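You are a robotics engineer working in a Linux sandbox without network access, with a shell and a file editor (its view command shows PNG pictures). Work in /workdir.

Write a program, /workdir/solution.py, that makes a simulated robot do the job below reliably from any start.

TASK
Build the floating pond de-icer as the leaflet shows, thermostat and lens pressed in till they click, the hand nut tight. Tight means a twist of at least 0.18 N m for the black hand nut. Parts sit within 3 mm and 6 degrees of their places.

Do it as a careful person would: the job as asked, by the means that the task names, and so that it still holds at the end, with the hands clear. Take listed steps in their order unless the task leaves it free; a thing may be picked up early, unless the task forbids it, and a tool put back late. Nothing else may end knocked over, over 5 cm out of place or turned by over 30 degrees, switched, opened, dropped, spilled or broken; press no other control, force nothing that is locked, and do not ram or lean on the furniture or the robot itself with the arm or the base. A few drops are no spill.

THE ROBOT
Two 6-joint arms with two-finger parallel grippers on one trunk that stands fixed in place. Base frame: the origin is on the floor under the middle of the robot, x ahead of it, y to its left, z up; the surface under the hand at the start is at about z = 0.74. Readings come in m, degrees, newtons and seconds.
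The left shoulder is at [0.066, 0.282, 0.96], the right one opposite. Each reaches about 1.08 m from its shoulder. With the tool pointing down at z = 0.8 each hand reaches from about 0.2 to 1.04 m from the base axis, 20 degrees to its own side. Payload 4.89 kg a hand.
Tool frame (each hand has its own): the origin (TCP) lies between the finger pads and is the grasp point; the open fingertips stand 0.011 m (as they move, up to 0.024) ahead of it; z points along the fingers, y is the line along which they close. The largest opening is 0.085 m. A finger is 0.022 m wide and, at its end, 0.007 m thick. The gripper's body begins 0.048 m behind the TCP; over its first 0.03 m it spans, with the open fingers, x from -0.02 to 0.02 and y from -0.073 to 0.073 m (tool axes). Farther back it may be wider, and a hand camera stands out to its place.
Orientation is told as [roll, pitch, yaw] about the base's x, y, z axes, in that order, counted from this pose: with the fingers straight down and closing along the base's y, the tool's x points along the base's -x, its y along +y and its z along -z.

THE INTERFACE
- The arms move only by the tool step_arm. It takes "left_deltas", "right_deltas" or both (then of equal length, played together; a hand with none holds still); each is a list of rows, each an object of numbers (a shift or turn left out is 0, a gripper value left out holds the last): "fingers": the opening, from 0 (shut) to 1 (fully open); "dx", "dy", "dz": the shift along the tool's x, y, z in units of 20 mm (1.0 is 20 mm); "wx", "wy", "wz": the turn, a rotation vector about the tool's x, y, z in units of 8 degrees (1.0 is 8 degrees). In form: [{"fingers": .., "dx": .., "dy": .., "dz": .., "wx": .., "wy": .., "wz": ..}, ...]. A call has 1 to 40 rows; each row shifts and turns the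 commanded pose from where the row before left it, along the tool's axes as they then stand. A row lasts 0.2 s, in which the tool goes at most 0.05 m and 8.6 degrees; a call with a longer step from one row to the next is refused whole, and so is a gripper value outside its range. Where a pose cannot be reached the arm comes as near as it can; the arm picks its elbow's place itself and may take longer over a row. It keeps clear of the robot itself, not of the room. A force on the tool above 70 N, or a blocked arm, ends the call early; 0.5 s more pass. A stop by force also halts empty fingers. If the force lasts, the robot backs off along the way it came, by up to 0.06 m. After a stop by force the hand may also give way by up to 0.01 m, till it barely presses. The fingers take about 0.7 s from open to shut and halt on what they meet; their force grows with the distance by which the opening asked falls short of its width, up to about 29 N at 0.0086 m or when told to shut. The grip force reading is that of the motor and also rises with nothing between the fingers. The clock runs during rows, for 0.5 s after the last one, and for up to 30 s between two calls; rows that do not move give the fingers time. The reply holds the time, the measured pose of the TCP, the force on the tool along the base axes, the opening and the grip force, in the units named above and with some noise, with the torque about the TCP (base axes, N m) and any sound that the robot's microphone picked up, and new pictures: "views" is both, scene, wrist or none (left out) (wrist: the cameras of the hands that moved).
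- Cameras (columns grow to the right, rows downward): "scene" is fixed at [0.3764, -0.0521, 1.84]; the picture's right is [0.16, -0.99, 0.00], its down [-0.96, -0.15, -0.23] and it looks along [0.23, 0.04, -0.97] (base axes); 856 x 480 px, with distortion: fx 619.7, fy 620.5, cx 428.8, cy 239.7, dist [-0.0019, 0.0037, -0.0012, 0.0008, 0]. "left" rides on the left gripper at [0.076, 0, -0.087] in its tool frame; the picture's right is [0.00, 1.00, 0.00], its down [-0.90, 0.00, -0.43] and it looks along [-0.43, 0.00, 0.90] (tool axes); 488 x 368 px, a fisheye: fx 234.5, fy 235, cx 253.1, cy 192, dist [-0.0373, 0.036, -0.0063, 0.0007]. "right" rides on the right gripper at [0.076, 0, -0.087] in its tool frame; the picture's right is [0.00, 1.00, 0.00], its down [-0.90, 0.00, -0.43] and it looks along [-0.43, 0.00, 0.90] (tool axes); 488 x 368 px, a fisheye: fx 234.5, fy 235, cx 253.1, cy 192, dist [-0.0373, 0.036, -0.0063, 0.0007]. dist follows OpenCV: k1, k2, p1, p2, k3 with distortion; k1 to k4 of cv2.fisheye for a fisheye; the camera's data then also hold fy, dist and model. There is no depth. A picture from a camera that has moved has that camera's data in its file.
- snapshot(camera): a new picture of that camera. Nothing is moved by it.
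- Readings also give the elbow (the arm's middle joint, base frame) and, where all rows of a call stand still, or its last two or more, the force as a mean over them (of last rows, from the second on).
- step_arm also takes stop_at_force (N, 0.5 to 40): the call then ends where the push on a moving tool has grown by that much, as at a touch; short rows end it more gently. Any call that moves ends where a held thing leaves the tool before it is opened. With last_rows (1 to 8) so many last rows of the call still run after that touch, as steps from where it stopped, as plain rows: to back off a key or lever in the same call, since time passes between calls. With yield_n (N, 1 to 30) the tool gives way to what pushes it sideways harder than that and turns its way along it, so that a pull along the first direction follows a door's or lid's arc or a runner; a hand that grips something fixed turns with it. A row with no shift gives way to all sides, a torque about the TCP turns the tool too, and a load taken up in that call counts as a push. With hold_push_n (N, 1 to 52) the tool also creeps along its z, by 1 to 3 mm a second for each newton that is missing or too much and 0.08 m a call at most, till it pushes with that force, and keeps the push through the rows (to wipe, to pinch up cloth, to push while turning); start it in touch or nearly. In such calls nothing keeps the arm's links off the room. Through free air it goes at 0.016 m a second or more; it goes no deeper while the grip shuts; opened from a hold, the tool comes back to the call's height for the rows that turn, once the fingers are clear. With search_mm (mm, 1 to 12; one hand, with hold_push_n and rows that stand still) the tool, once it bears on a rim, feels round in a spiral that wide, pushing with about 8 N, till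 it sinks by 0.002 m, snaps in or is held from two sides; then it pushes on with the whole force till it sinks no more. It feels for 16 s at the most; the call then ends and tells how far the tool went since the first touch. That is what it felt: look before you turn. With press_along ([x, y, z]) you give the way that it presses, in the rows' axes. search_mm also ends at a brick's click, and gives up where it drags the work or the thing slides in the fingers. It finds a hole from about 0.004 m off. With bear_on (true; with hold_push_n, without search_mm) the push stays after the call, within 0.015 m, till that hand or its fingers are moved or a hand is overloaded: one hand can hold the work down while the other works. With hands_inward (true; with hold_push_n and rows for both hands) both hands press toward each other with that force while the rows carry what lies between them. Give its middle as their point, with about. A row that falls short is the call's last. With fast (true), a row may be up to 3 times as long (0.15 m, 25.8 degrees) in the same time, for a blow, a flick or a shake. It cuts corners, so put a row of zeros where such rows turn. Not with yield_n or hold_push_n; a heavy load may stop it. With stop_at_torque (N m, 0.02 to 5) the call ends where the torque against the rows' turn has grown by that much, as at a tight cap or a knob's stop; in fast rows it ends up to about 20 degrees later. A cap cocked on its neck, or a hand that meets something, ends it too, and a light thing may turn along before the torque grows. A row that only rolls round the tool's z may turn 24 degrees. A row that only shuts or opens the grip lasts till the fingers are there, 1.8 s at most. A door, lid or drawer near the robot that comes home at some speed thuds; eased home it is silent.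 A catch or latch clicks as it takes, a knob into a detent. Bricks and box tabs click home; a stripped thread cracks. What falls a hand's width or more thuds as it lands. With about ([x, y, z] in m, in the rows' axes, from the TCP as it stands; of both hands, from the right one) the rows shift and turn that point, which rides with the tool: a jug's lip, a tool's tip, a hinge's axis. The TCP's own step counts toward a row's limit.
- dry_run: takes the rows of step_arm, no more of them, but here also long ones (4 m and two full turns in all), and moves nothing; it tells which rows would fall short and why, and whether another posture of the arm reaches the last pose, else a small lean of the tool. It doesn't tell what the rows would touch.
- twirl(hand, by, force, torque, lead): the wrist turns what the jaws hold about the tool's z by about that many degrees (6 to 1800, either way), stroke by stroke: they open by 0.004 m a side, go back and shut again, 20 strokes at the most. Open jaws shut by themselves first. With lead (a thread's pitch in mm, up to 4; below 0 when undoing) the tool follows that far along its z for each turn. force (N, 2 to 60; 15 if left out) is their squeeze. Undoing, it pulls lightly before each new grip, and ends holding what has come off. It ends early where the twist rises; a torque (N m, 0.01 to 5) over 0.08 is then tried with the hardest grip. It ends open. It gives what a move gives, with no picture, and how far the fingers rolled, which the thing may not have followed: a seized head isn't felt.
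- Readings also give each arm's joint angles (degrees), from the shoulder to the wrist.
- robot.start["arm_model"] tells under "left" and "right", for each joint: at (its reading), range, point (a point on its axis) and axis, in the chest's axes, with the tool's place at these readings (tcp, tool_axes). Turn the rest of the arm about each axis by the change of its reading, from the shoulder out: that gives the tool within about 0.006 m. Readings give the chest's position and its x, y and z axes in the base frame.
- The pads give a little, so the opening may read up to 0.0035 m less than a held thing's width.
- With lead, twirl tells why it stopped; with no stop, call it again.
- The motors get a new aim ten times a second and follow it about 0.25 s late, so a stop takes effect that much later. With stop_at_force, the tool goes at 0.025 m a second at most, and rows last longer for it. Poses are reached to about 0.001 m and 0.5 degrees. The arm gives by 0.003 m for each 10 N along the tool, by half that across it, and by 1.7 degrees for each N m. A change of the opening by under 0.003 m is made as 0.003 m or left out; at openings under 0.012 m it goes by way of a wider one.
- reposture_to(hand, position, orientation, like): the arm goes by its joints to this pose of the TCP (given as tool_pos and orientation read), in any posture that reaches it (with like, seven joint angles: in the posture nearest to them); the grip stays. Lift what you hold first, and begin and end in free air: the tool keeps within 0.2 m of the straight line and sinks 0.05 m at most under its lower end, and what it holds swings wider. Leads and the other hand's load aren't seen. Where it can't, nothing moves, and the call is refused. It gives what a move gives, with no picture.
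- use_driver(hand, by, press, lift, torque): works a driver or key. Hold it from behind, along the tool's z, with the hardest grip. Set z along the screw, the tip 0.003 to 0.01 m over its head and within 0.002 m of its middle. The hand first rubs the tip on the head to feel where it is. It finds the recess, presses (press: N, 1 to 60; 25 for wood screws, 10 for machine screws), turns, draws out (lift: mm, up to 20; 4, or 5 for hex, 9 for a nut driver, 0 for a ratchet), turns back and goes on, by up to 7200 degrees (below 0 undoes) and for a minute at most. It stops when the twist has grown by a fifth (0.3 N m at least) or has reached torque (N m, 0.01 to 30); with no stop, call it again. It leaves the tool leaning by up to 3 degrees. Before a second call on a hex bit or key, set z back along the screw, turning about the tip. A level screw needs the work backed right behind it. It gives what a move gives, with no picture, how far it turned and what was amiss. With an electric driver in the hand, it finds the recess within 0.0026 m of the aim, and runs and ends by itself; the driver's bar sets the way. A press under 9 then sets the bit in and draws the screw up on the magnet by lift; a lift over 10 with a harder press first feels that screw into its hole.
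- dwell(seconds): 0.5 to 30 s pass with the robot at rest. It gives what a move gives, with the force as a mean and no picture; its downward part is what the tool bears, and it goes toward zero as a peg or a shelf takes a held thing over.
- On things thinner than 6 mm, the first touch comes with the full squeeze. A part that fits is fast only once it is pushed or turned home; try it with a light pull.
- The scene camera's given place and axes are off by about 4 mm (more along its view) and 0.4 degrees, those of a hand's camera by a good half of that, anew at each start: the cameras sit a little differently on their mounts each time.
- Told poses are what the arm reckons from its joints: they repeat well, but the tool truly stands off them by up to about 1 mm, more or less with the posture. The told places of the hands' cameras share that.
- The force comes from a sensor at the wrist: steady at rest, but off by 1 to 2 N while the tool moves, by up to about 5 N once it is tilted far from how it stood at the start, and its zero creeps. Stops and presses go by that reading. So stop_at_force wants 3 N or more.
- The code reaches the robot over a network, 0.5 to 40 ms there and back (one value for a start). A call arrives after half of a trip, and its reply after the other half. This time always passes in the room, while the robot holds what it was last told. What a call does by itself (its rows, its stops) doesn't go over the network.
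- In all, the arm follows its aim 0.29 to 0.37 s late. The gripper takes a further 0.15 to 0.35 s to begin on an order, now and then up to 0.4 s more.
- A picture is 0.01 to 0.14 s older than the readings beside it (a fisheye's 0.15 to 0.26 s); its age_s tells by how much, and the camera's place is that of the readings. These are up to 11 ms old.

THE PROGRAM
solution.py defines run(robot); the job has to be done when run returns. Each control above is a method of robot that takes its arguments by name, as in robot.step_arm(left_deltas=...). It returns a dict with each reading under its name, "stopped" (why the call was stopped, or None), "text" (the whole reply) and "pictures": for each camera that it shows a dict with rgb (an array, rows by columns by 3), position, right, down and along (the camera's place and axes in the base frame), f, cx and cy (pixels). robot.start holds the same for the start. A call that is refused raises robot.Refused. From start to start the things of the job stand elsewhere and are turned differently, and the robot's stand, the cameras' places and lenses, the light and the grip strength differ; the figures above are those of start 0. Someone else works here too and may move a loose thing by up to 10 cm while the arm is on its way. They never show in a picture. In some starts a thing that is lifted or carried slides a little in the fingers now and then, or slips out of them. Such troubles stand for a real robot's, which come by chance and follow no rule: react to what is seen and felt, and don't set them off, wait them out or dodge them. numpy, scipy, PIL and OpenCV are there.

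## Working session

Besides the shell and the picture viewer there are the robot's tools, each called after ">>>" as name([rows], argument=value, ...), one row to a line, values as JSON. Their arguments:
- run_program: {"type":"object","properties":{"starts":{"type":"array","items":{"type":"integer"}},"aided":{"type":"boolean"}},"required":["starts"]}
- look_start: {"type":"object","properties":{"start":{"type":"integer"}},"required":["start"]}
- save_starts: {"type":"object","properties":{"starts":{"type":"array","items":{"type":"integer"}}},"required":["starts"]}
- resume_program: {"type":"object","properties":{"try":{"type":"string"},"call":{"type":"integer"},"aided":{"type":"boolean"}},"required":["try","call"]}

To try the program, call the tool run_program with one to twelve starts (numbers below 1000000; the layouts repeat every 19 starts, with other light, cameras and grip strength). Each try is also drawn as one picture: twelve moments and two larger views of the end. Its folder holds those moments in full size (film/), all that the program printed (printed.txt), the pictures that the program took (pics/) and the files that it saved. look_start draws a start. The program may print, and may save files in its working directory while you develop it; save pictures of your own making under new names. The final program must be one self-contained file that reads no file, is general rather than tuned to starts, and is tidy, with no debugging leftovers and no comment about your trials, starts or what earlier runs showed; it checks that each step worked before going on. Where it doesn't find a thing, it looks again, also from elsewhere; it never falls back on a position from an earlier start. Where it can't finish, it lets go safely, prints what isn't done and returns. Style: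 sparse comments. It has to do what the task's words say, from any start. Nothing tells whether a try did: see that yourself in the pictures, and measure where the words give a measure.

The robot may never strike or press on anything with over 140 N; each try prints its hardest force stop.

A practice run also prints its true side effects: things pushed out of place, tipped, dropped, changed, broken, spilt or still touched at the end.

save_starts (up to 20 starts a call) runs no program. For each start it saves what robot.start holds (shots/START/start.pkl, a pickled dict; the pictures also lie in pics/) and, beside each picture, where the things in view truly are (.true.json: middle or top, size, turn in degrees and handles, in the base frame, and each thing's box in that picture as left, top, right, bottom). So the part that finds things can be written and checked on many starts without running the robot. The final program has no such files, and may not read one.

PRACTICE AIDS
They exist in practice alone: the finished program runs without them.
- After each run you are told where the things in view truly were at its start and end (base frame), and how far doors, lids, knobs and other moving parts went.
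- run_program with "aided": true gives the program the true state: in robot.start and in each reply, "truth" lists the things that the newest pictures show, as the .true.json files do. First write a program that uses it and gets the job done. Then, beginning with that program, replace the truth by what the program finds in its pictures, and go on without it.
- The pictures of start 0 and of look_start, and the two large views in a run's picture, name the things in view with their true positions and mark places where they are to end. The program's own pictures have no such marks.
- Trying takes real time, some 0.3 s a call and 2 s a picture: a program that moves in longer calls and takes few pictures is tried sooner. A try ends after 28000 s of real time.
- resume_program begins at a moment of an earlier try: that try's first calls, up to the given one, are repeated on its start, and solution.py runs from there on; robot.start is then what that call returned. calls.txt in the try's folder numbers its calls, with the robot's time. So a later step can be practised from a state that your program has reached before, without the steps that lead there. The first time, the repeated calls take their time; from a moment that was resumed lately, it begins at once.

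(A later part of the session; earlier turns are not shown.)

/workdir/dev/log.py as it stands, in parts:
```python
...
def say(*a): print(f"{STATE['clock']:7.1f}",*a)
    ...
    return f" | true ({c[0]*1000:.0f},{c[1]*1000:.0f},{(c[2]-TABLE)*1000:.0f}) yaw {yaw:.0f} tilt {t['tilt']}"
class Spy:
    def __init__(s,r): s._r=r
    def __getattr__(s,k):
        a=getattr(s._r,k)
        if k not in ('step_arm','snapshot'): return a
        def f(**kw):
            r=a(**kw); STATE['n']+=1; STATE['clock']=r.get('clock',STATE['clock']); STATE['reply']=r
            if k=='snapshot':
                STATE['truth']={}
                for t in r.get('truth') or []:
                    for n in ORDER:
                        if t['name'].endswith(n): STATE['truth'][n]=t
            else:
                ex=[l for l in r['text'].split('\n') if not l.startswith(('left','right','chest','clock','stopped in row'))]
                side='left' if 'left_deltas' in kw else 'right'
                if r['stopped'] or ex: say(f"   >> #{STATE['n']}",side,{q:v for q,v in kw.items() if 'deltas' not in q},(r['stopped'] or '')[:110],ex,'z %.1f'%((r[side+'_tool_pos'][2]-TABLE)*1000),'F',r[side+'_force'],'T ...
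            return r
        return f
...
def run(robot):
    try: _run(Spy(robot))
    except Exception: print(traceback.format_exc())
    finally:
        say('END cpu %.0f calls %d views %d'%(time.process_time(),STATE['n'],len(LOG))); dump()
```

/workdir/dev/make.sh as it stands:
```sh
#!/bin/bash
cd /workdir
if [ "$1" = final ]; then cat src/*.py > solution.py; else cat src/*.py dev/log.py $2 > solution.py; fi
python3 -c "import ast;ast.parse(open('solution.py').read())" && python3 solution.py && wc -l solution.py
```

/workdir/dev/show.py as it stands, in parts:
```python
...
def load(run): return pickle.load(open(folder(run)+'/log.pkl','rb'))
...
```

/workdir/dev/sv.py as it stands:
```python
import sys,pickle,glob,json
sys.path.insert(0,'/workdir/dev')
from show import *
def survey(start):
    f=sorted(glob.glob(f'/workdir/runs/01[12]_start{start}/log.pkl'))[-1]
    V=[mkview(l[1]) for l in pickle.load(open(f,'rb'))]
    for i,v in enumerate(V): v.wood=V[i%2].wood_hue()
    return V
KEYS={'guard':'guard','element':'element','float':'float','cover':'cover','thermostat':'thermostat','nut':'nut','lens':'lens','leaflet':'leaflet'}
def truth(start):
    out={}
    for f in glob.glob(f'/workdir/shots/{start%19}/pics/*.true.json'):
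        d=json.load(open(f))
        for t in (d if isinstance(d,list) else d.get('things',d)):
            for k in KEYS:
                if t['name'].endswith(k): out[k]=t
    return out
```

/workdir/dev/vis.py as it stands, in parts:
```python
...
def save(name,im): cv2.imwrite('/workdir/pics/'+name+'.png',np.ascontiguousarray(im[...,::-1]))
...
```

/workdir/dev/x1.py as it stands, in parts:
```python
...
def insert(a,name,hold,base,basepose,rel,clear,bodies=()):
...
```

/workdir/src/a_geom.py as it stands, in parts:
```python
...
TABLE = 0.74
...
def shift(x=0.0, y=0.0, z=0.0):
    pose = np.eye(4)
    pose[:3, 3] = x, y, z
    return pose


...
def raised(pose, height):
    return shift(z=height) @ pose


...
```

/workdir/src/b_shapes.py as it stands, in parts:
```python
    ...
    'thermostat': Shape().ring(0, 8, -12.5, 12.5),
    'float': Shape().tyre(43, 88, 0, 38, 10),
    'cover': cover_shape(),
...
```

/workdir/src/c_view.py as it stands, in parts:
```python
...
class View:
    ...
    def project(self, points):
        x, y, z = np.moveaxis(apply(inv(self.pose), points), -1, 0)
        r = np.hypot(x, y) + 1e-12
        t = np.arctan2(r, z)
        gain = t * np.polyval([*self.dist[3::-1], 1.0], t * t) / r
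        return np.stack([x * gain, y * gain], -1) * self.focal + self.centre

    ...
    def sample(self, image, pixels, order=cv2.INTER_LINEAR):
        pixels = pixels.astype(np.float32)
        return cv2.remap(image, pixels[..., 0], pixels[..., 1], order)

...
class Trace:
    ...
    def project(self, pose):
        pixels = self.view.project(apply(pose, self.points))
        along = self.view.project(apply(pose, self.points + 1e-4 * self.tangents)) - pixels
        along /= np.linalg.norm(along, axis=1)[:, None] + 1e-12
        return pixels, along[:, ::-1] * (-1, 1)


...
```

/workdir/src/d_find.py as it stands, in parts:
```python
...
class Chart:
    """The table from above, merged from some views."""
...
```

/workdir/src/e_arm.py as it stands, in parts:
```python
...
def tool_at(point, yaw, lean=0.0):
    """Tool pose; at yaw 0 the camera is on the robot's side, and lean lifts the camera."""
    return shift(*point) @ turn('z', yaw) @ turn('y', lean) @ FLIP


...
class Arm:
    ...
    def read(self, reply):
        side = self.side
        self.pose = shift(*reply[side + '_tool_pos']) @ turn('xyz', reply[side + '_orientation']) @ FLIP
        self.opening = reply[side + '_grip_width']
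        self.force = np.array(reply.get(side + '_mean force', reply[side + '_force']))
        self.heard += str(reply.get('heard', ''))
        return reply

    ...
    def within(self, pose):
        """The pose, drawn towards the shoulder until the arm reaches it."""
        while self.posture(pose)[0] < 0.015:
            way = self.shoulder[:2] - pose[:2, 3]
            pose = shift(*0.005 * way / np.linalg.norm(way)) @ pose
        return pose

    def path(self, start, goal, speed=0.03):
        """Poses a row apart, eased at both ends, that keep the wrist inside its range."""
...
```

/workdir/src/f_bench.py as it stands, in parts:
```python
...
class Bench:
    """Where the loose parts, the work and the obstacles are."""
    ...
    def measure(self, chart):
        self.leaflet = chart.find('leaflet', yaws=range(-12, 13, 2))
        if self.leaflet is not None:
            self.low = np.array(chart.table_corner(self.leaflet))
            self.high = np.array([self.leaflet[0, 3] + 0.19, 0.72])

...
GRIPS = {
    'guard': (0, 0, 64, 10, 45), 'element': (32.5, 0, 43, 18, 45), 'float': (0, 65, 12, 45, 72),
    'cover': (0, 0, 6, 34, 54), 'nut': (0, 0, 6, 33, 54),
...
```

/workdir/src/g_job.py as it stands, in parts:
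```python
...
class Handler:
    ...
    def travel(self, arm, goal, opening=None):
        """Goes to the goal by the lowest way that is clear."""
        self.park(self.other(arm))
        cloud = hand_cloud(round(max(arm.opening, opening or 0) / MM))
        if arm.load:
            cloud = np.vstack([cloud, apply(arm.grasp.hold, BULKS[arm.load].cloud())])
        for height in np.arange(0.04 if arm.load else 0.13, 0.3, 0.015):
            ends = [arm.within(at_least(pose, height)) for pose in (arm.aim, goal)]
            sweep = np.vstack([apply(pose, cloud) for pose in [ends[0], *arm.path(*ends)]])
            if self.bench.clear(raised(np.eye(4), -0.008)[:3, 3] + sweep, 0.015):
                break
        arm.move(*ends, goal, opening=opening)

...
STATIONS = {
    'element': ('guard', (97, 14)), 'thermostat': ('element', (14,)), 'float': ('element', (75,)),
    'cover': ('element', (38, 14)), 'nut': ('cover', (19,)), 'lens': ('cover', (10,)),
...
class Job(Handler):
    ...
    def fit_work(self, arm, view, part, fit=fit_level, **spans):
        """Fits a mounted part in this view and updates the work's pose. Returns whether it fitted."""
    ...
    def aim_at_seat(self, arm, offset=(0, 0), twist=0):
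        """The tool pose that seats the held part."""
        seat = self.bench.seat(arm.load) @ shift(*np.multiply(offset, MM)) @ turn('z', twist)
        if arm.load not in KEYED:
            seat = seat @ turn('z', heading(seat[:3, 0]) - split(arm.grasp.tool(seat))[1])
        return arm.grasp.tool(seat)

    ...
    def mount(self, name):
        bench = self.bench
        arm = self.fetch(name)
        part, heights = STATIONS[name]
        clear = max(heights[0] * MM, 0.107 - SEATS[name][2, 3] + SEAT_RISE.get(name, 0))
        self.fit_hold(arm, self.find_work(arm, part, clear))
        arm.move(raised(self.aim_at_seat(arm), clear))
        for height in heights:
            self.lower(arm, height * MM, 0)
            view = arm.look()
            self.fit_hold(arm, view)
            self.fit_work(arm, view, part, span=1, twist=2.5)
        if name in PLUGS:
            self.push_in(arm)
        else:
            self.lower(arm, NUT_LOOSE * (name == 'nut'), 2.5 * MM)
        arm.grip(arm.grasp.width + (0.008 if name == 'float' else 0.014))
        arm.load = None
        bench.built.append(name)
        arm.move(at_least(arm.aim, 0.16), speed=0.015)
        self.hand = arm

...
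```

```bash
cd /workdir; sed -i 's/tyre(43, 88, 0, 38, 10)/tyre(43, 88, 0, 38, 10.5)/' src/b_shapes.py; python3 - <<'E'
s=open('src/g_job.py').read()
s=s.replace("'float': ('element', (75,)),","'float': ('guard', (75,)),")
s=s.replace('''            if arm.load:
                goal = raised(self.aim_at_seat(arm), height)
            else:
                goal = tool_at(bench.work[:3, 3] + (0, 0, height), yaw)
            self.travel(arm, arm.within(shift(*bench.work[:3, 0] * (0.07 if arm.load else 0.03)) @ goal),
                        None if arm.load else 0.06)
''','''            if arm.load:
                goal = raised(self.aim_at_seat(arm), height) @ shift(-0.07, 1.7 * arm.grasp.hold[1, 3])
            else:
                goal = tool_at(bench.work[:3, 3] + (0, 0, height), yaw) @ shift(-0.03)
            self.travel(arm, arm.within(goal), None if arm.load else 0.06)
''')
s=s.replace('''            self.fit_work(arm, view, part, span=1, twist=2.5)
''','''            if name not in ('float', 'cover'):
                self.fit_work(arm, view, part, span=1, twist=2.5)
''')
open('src/g_job.py','w').write(s)
s=open('src/f_bench.py').read()
s=s.replace("'float': (0, 65, 12, 45, 72)","'float': (0, 65.5, 12, 45, 72)")
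open('src/f_bench.py','w').write(s)
s=open('dev/log.py').read()
s=s.replace("(r['stopped'] or '')[:110]","short(r['stopped'] or '')")
s=s.replace("class Spy:","""import re
def short(t):
    t=re.sub(r'stopped in row (\\d+) \\(\\w+ hand\\): ',r'r\\1 ',t)
    return re.sub('the (force on the tool changed by as much|torque grew by the amount).*','ok',t)[:300]
class Spy:""")
s=s.replace("say('END cpu","say('\\n'*1+'-'*1500+'\\n'+'\\n'.join(NOTES)+'\\nEND cpu")
s=s.replace("JOB=[]","""JOB=[]; NOTES=[]
import builtins
def print(*a):
    t=' '.join(map(str,a))
    if t.startswith(('Trying','Not done','Traceback')): NOTES.append(f"{STATE['clock']:.0f} "+t[-400:])
    builtins.print(t)""")
s=s.replace("'-'*1500","' '*3500")
open('dev/log.py','w').write(s)
E
dev/make.sh
```

```text
1505 solution.py
```

>>> run_program(starts=[40,41,42,43,44,45,46,47], aided=true)

```text
start 40: the program ran to its end; ended at 778 s after 358 calls; force stops 0; side effects: none; picture: runs/014_start40/film.png
truly, at the start (base frame, m): slotted heater guard middle [0.697, -0.023, 0.79], turned -122.0 degrees; heating element middle [0.824, -0.446, 0.774], turned -57.0 degrees; ring float middle [0.692, 0.221, 0.759], turned -67.0 degrees; teal cover middle [0.744, -0.23, 0.748], turned 98.0 degrees; red thermostat middle [0.91, -0.201, 0.748], turned 114.0 degrees; black hand nut middle [0.894, -0.038, 0.749], turned 124.0 degrees; amber lens middle [0.855, 0.037, 0.748], turned 7.0 degrees
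truly, at the end (base frame, m): slotted heater guard middle [0.558, 0.002, 0.79], turned -89.0 degrees; heating element middle [0.559, 0.003, 0.784], turned -90.0 degrees; ring float middle [0.558, 0.004, 0.79], turned -67.0 degrees; teal cover middle [0.558, 0.003, 0.817], turned -90.0 degrees; black hand nut middle [0.558, 0.002, 0.835], turned 99.0 degrees; amber lens middle [0.523, 0.003, 0.825], turned 44.0 degrees
                                                                                                                                                                                                                                                                                                                                                                                                                                                                                                                                                                                                                                                                                                                                                                                                                                                                                                                                                                                                                                                                                                                                                                                                                                                                                                                                                                                                                                                                                                                                                                                                                                                                                                                                                                                                                                                                                                                                                                                                                                                     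                                                                                                                                                                                                                                                                                                                                                                                                                                                                          
631 Trying again: the lens has moved.
END cpu 17 calls 358 views 77

start 41: the program ran to its end; ended at 684 s after 312 calls; force stops 0; side effects: none; picture: runs/014_start41/film.png
truly, at the start (base frame, m): slotted heater guard middle [0.743, 0.05, 0.79], turned -127.0 degrees; heating element middle [0.636, -0.238, 0.774], turned 42.0 degrees; ring float middle [0.8, 0.306, 0.759], turned 12.0 degrees; teal cover middle [0.673, -0.453, 0.748], turned -70.0 degrees; red thermostat middle [0.816, -0.204, 0.748], turned -36.0 degrees; black hand nut middle [0.778, -0.1, 0.749], turned 45.0 degrees; amber lens middle [0.875, 0.049, 0.748], turned 8.0 degrees
truly, at the end (base frame, m): slotted heater guard middle [0.56, 0.002, 0.79], turned -89.0 degrees; heating element middle [0.56, 0.002, 0.784], turned -88.0 degrees; ring float middle [0.56, 0.004, 0.79], turned 15.0 degrees; teal cover middle [0.56, 0.002, 0.817], turned -90.0 degrees; black hand nut middle [0.56, 0.002, 0.835], turned 9.0 degrees; amber lens middle [0.525, 0.002, 0.825], turned -62.0 degrees
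                                                                                                                                                                                                                                                                                                                                                                                                                                                                                                                                                                                                                                                                                                                                                                                                                                                                                                                                                                                                                                                                                                                                                                                                                                                                                                                                                                                                                                                                                                                                                                                                                                                                                                                                                                                                                                                                                                                                                                                                                                                                                                                                                                                                                                                                                                                                                                                                                                                                                                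                                                                    

END cpu 16 calls 312 views 69

start 42: the program ran to its end; ended at 716 s after 323 calls; force stops 0; side effects: none; picture: runs/014_start42/film.png
truly, at the start (base frame, m): slotted heater guard middle [0.774, 0.047, 0.79], turned -87.0 degrees; heating element middle [0.59, -0.035, 0.774], turned 1.0 degrees; ring float middle [0.662, 0.28, 0.759], turned -78.0 degrees; teal cover middle [0.869, -0.221, 0.748], turned 158.0 degrees; red thermostat middle [0.738, -0.261, 0.748], turned -6.0 degrees; black hand nut middle [0.745, -0.088, 0.749], turned 35.0 degrees; amber lens middle [0.839, 0.395, 0.748], turned 153.0 degrees
truly, at the end (base frame, m): slotted heater guard middle [0.5, 0.122, 0.79], turned -93.0 degrees; heating element middle [0.501, 0.122, 0.784], turned -93.0 degrees; ring float middle [0.5, 0.123, 0.79], turned -81.0 degrees; teal cover middle [0.5, 0.122, 0.817], turned -93.0 degrees; black hand nut middle [0.5, 0.122, 0.835], turned 4.0 degrees; amber lens middle [0.465, 0.124, 0.825], turned -108.0 degrees
                                                                                                                                                                                                                                                                                                                                                                                                                                                                                                                                                                                                                                                                                                                                                                                                                                                                                                                                                                                                                                                                                                                                                                                                                                                                                          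                                                                                                                                                                                                                                                                                                                                                                                                                                                                                                                                                                                                                                                                                                                                                                                                                                                                                                                                                                                                                                                                                                                                                                                                                                                                          

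END cpu 16 calls 323 views 70

start 43: the program ran to its end; ended at 740 s after 321 calls; force stops 0; side effects: none; picture: runs/014_start43/film.png
truly, at the start (base frame, m): slotted heater guard middle [0.781, -0.042, 0.79], turned -101.0 degrees; heating element middle [0.558, -0.194, 0.774], turned -1.0 degrees; ring float middle [0.688, 0.184, 0.759], turned 10.0 degrees; teal cover middle [0.752, -0.243, 0.748], turned 126.0 degrees; red thermostat middle [0.668, -0.412, 0.748], turned 59.0 degrees; black hand nut middle [0.512, -0.319, 0.749], turned -114.0 degrees; amber lens middle [0.765, 0.351, 0.748], turned 66.0 degrees
truly, at the end (base frame, m): slotted heater guard middle [0.56, -0.001, 0.79], turned -91.0 degrees; heating element middle [0.56, -0.001, 0.784], turned -92.0 degrees; ring float middle [0.562, 0.0, 0.79], turned 11.0 degrees; teal cover middle [0.561, 0.0, 0.817], turned -95.0 degrees; black hand nut middle [0.56, -0.001, 0.835], turned -133.0 degrees; amber lens middle [0.526, 0.003, 0.825], turned -88.0 degrees
                                                                                                                                                                                                                                                                                                                                                                                                                                                                                                                                                                                                                                                                                                                                                                                                                                                                                                                                                                                                                                                                                                                                                                                                                                                                                                                                                      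                                                                                                                                                                                                                                                                                                                                                                                                                                                                                                                                                                                                                                                                                                                                                                                                                                                                                                                                                                                                                                                                                                                                                                                                              

END cpu 16 calls 321 views 71

start 44: the program ran to its end; ended at 699 s after 316 calls; force stops 0; side effects: none; picture: runs/014_start44/film.png
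truly, at the start (base frame, m): slotted heater guard middle [0.828, 0.095, 0.79], turned -92.0 degrees; heating element middle [0.667, -0.071, 0.774], turned -115.0 degrees; ring float middle [0.766, 0.297, 0.759], turned -81.0 degrees; teal cover middle [0.838, -0.097, 0.748], turned -110.0 degrees; red thermostat middle [0.617, 0.077, 0.748], turned -88.0 degrees; black hand nut middle [0.761, -0.213, 0.749], turned 15.0 degrees; amber lens middle [0.708, 0.138, 0.748], turned -14.0 degrees
truly, at the end (base frame, m): slotted heater guard middle [0.501, -0.02, 0.79], turned -90.0 degrees; heating element middle [0.502, -0.02, 0.784], turned -91.0 degrees; ring float middle [0.5, -0.02, 0.79], turned -79.0 degrees; teal cover middle [0.501, -0.019, 0.817], turned -93.0 degrees; black hand nut middle [0.501, -0.02, 0.835], turned 8.0 degrees; amber lens middle [0.466, -0.018, 0.825], turned -106.0 degrees
                                                                                                                                                                                                                                                                                                                                                                                                                                                                                                                                                                                                                                                                                                                                                                                                                                                                                                                                                                                                                                                                                                                                                                                                                                                                                                                                                                                                                                                                                                                             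                                                                                                                                                                                                                                                                                                                                                                                                                                                                                                                                                                                                                                                                                                                                                                                                                                                                                                                                                                                                                                       

END cpu 16 calls 316 views 71

start 45: the program ran to its end; ended at 704 s after 316 calls; force stops 0; side effects: none; picture: runs/014_start45/film.png
truly, at the start (base frame, m): slotted heater guard middle [0.75, 0.069, 0.79], turned -85.0 degrees; heating element middle [0.557, -0.027, 0.774], turned 12.0 degrees; ring float middle [0.597, 0.314, 0.759], turned -119.0 degrees; teal cover middle [0.773, -0.104, 0.748], turned -166.0 degrees; red thermostat middle [0.707, -0.206, 0.748], turned -11.0 degrees; black hand nut middle [0.599, -0.178, 0.749], turned 118.0 degrees; amber lens middle [0.758, 0.287, 0.748], turned -152.0 degrees
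truly, at the end (base frame, m): slotted heater guard middle [0.463, 0.14, 0.79], turned -88.0 degrees; heating element middle [0.464, 0.14, 0.784], turned -88.0 degrees; ring float middle [0.463, 0.14, 0.79], turned -133.0 degrees; teal cover middle [0.464, 0.14, 0.817], turned -87.0 degrees; black hand nut middle [0.463, 0.14, 0.835], turned 98.0 degrees; amber lens middle [0.429, 0.138, 0.825], turned -50.0 degrees
                                                                                                                                                                                                                                                                                                                                                                                                                                                                                                                                                                                                                                                                                                                                                                                                                                                                                                                                                                                                                                                                                                                                                                                                                                                                                                                                                                                                                                                                                                                                                                                                                                                                                                                                                                                                                                                                                                                                                                                                                                                        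                                                                                                                                                                                                                                                                                                                                                                                                                                                                                                            

END cpu 16 calls 316 views 70

start 46: the program ran to its end; ended at 739 s after 320 calls; force stops 0; side effects: pressed on fence with the arm or base; picture: runs/014_start46/film.png
truly, at the start (base frame, m): slotted heater guard middle [0.687, -0.082, 0.79], turned -170.0 degrees; heating element middle [0.725, -0.265, 0.774], turned -78.0 degrees; ring float middle [0.754, 0.115, 0.759], turned -178.0 degrees; teal cover middle [0.87, -0.3, 0.748], turned -105.0 degrees; red thermostat middle [0.576, -0.284, 0.748], turned 25.0 degrees; black hand nut middle [0.856, -0.443, 0.749], turned 70.0 degrees; amber lens middle [0.703, 0.263, 0.748], turned 29.0 degrees
truly, at the end (base frame, m): slotted heater guard middle [0.559, -0.001, 0.79], turned -86.0 degrees; heating element middle [0.559, -0.001, 0.784], turned -84.0 degrees; ring float middle [0.559, -0.002, 0.79], turned -160.0 degrees; teal cover middle [0.559, -0.002, 0.817], turned -83.0 degrees; black hand nut middle [0.559, -0.001, 0.835], turned 59.0 degrees; amber lens middle [0.442, 0.23, 0.748], turned 0.0 degrees
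                                                                                                                                                                                                                                                                                                                                                                                                                                                                                                                                                                                                                                                                                                                                                                                                                                                                                                                                                                                                                                                                                                                                                                                                                                                                                                                
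626 Trying again: the left arm stopped: stopped in row 26 (left hand): the arm was blocked (forearm on something outside); the commanded pose is now the measured one.
645 Trying again: the left arm stopped: stopped in row 26 (left hand): the arm was blocked (forearm on something outside); the commanded pose is now the measured one.
662 Trying again: the left arm stopped: stopped in row 25 (left hand): the arm was blocked (forearm on something outside); the commanded pose is now the measured one.
680 Trying again: the left arm stopped: stopped in row 26 (left hand): the arm was blocked (forearm on something outside); the commanded pose is now the measured one.
697 Trying again: the left arm stopped: stopped in row 24 (left hand): the arm was blocked (forearm on something outside); the commanded pose is now the measured one.
715 Trying again: the left arm stopped: stopped in row 26 (left hand): the arm was blocked (forearm on something outside); the commanded pose is now the measured one.
733 Trying again: the left arm stopped: stopped in row 25 (left hand): the arm was blocked (forearm on something outside); the commanded pose is now the measured one.
733 Not done: a step keeps failing.
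END cpu 17 calls 320 views 74

start 47: the program ran to its end; ended at 712 s after 325 calls; force stops 0; side effects: none; picture: runs/014_start47/film.png
truly, at the start (base frame, m): slotted heater guard middle [0.82, 0.088, 0.79], turned -97.0 degrees; heating element middle [0.758, -0.097, 0.774], turned -8.0 degrees; ring float middle [0.758, 0.308, 0.759], turned -94.0 degrees; teal cover middle [0.916, -0.123, 0.748], turned -102.0 degrees; red thermostat middle [0.794, -0.286, 0.748], turned 76.0 degrees; black hand nut middle [0.9, -0.292, 0.749], turned -157.0 degrees; amber lens middle [0.897, 0.328, 0.748], turned 105.0 degrees
truly, at the end (base frame, m): slotted heater guard middle [0.559, 0.0, 0.79], turned -88.0 degrees; heating element middle [0.56, 0.0, 0.784], turned -89.0 degrees; ring float middle [0.559, 0.001, 0.79], turned -92.0 degrees; teal cover middle [0.56, 0.0, 0.817], turned -89.0 degrees; black hand nut middle [0.559, 0.0, 0.835], turned -172.0 degrees; amber lens middle [0.525, -0.001, 0.825], turned -73.0 degrees
                                                                                                                                                                                                                                                                                                                                                                                                                                                                                                                                                                                                                                                                                                                                                                                                                                                                                                                                                                                                                                                                                                                                                                                                                                                                                                                                                            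                                                                                                                                                                                                                                                                                                                                                                                                                                                                                                                                                                                                                                                                                                                                                                                                                                                                                                                                                                                                                                                                                                                                                                 
95 Trying again: the element has moved.
END cpu 17 calls 325 views 73
```

```bash
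cd /workdir; grep -v '^ *$' runs/014_start46/printed.txt | sed -n '/mount.*lens/,$p' | head -24 | cut -c1-250; python3 - <<'E'
import pickle,numpy as np
s=pickle.load(open('/workdir/shots/8/start.pkl','rb'))
m=s['arm_model']['left']
for k in m: print(k,np.round(m[k],3).tolist())
E
ls runs/014_start46/film; sed -n '275,284p' runs/014_start46/calls.txt | cut -c1-200
```

```text
  573.2 mount #255 lens
  583.4   v56 plug lens (703.2,262.4,8.0) yaw 31.0 tilt 90.0 q 0.98 lead 4.5  | true (703,263,8) yaw 29 tilt 90
  586.5   v57 plug lens (702.4,262.2,8.0) yaw 30.0 tilt 90.0 q 0.99 lead 4.6  | true (703,263,8) yaw 29 tilt 90
  586.5 relocate #260 left lens
  586.5 pick #260 left lens 
  591.9   v58 study lens (703.4,262.7,8.0) yaw 30.0 tilt 90.0  | true (703,263,8) yaw 29 tilt 90
  596.1   v59 study lens (703.7,263.0,8.0) yaw 30.0 tilt 90.0  | true (703,263,8) yaw 29 tilt 90
  600.6   picked (704.6,263.0,46.5) yaw 29.9 tilt 0.4 w 0.016
  600.6 put #268 left (440.0,230.0,8.0) yaw 90.0 tilt 90.0
  607.6    >> #270 left {'stop_at_force': 3.5} r13 ok [] z 26.3 F [0.7, -0.4, 0.3] Tz 0.0 w 0.016
  616.7   v60 plug lens (442.1,228.9,8.0) yaw 90.0 tilt 90.0 q 0.98 lead 2.7  | true (442,230,8) yaw 0 tilt 90
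  619.8   v61 plug lens (441.7,228.9,8.0) yaw 89.5 tilt 90.0 q 0.98 lead 5.3  | true (442,230,8) yaw 0 tilt 90
  619.8 pick #276 left lens 
  626.3    >> #277 left {} r26 the arm was blocked (forearm on something outside); the commanded pose is now the measured one ['the left forearm leant on something, up to 101 N', 'hardest press of base, trunk or arm so far: 97 N', 'stops so far: 1'] 
Trying again: the left arm stopped: stopped in row 26 (left hand): the arm was blocked (forearm on something outside); the commanded pose is now the measured one.
  626.3 recover #277
  627.8    >> #278 left {}  ['hardest press of base, trunk or arm so far: 97 N', 'stops so far: 1'] z 160.1 F [2.3, -0.4, 0.1] Tz -0.25 w 0.0408
  629.1    >> #279 right {}  ['hardest press of base, trunk or arm so far: 97 N', 'stops so far: 1'] z 239.4 F [-0.1, -1.0, 0.9] Tz -0.01 w 0.0435
  629.1 mount #279 lens
  635.0    >> #280 left {}  ['hardest press of base, trunk or arm so far: 97 N', 'stops so far: 1'] z 150.3 F [0.4, -0.1, -0.7] Tz 0.01 w 0.0852
  635.0   v62 plug lens (442.2,229.2,8.0) yaw 90.0 tilt 90.0 q 0.98 lead 3.1  | true (442,230,8) yaw 0 tilt 90
  638.0    >> #282 left {}  ['hardest press of base, trunk or arm so far: 97 N', 'stops so far: 1'] z 44.9 F [0.3, -0.2, -0.4] Tz 0.01 w 0.0852
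  638.0   v63 plug lens (441.7,228.7,8.0) yaw 91.0 tilt 90.0 q 0.98 lead 3.8  | true (442,230,8) yaw 0 tilt 90
  638.0 pick #283 left lens 
at [10.97, 4.29, 0.0, 105.4, 109.72, 90.0, 10.98]
range [[-170.0, 170.0], [-95.0, 112.0], [0.0, 0.0], [2.0, 164.0], [-66.0, 273.0], [-170.0, 170.0], [-175.0, 175.0]]
point [[0.06, 0.42, 0.0], [0.034, 0.284, 0.0], [0.034, 0.284, 0.0], [0.09, 0.407, 0.424], [0.452, 0.337, 0.292], [0.428, 0.212, 0.292], [0.526, 0.193, 0.192]]
axis [[0.0, 0.0, -1.0], [0.19, 0.982, 0.0], [0.0, 0.0, 0.0], [0.19, 0.982, 0.0], [-0.19, -0.982, 0.0], [0.982, -0.19, 0.0], [-0.0, 0.0, 1.0]]
00_0s.png
01_33s.png
02_62s.png
03_105s.png
04_138s.png
05_178s.png
06_226s.png
07_282s.png
08_349s.png
09_490s.png
10_609s.png
11_739s.png
275 619.8 s step_arm
276 619.8 s snapshot
277 626.3 s step_arm
278 627.8 s step_arm
279 629.1 s step_arm
280 635.0 s step_arm
281 635.0 s snapshot
282 638.0 s step_arm
283 638.0 s snapshot
284 644.6 s step_armTraceback (most recent call last):
  File "<stdin>", line 4, in <module>
    return _wrapfunc(a, 'round', decimals=decimals, out=out)
    return _wrapit(obj, method, *args, **kwds)
    result = getattr(arr, method)(*args, **kwds)
numpy._core._exceptions._UFuncOutputCastingError: Cannot cast ufunc 'multiply' output from dtype('float64') to dtype('bool') with casting rule 'same_kind'
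```

View /workdir/runs/014_start46/film.png

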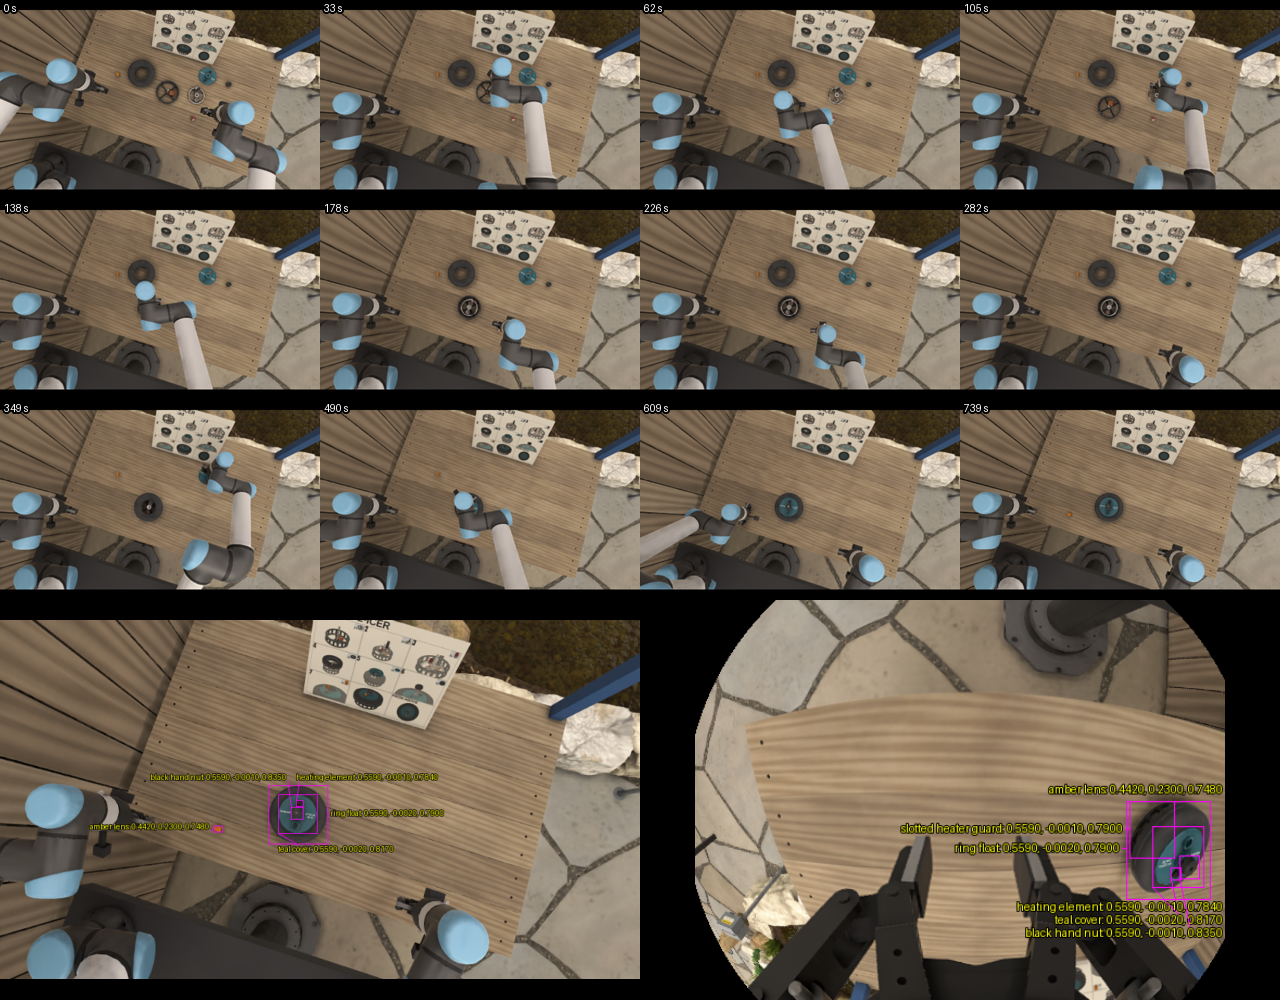

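```bash
cd /workdir; cat > /tmp/t.py <<'E'
import sys,time; sys.path.insert(0,'/workdir/dev')
from sv import *
ims=[]
for s in range(19,38):
    V=survey(s); C=Chart(V[:4],(.72,0),.75); b=Bench(); b.measure(C)
    xs=np.arange(.9,.3,-.002); ys=np.arange(.9,.4,-.002)
    P=np.stack(np.broadcast_arrays(xs[:,None],ys,TABLE),-1); v=V[0]
    im=v.sample(v.rgb,v.project(P)); im=(255*(im/255)**.7).astype(np.uint8)
    for dy,c in ((1.3,(0,255,0)),):
        u=int((.9-(b.low[1]+dy))/.002); im[::6,u]=c
    cv2.putText(im,f'{s%19} {b.low[1]:.2f}',(3,14),0,.5,(255,255,0),1); ims.append(im)
save('a',grid_(ims,7))
E
python3 /tmp/t.py
```

```text
(no output)
```

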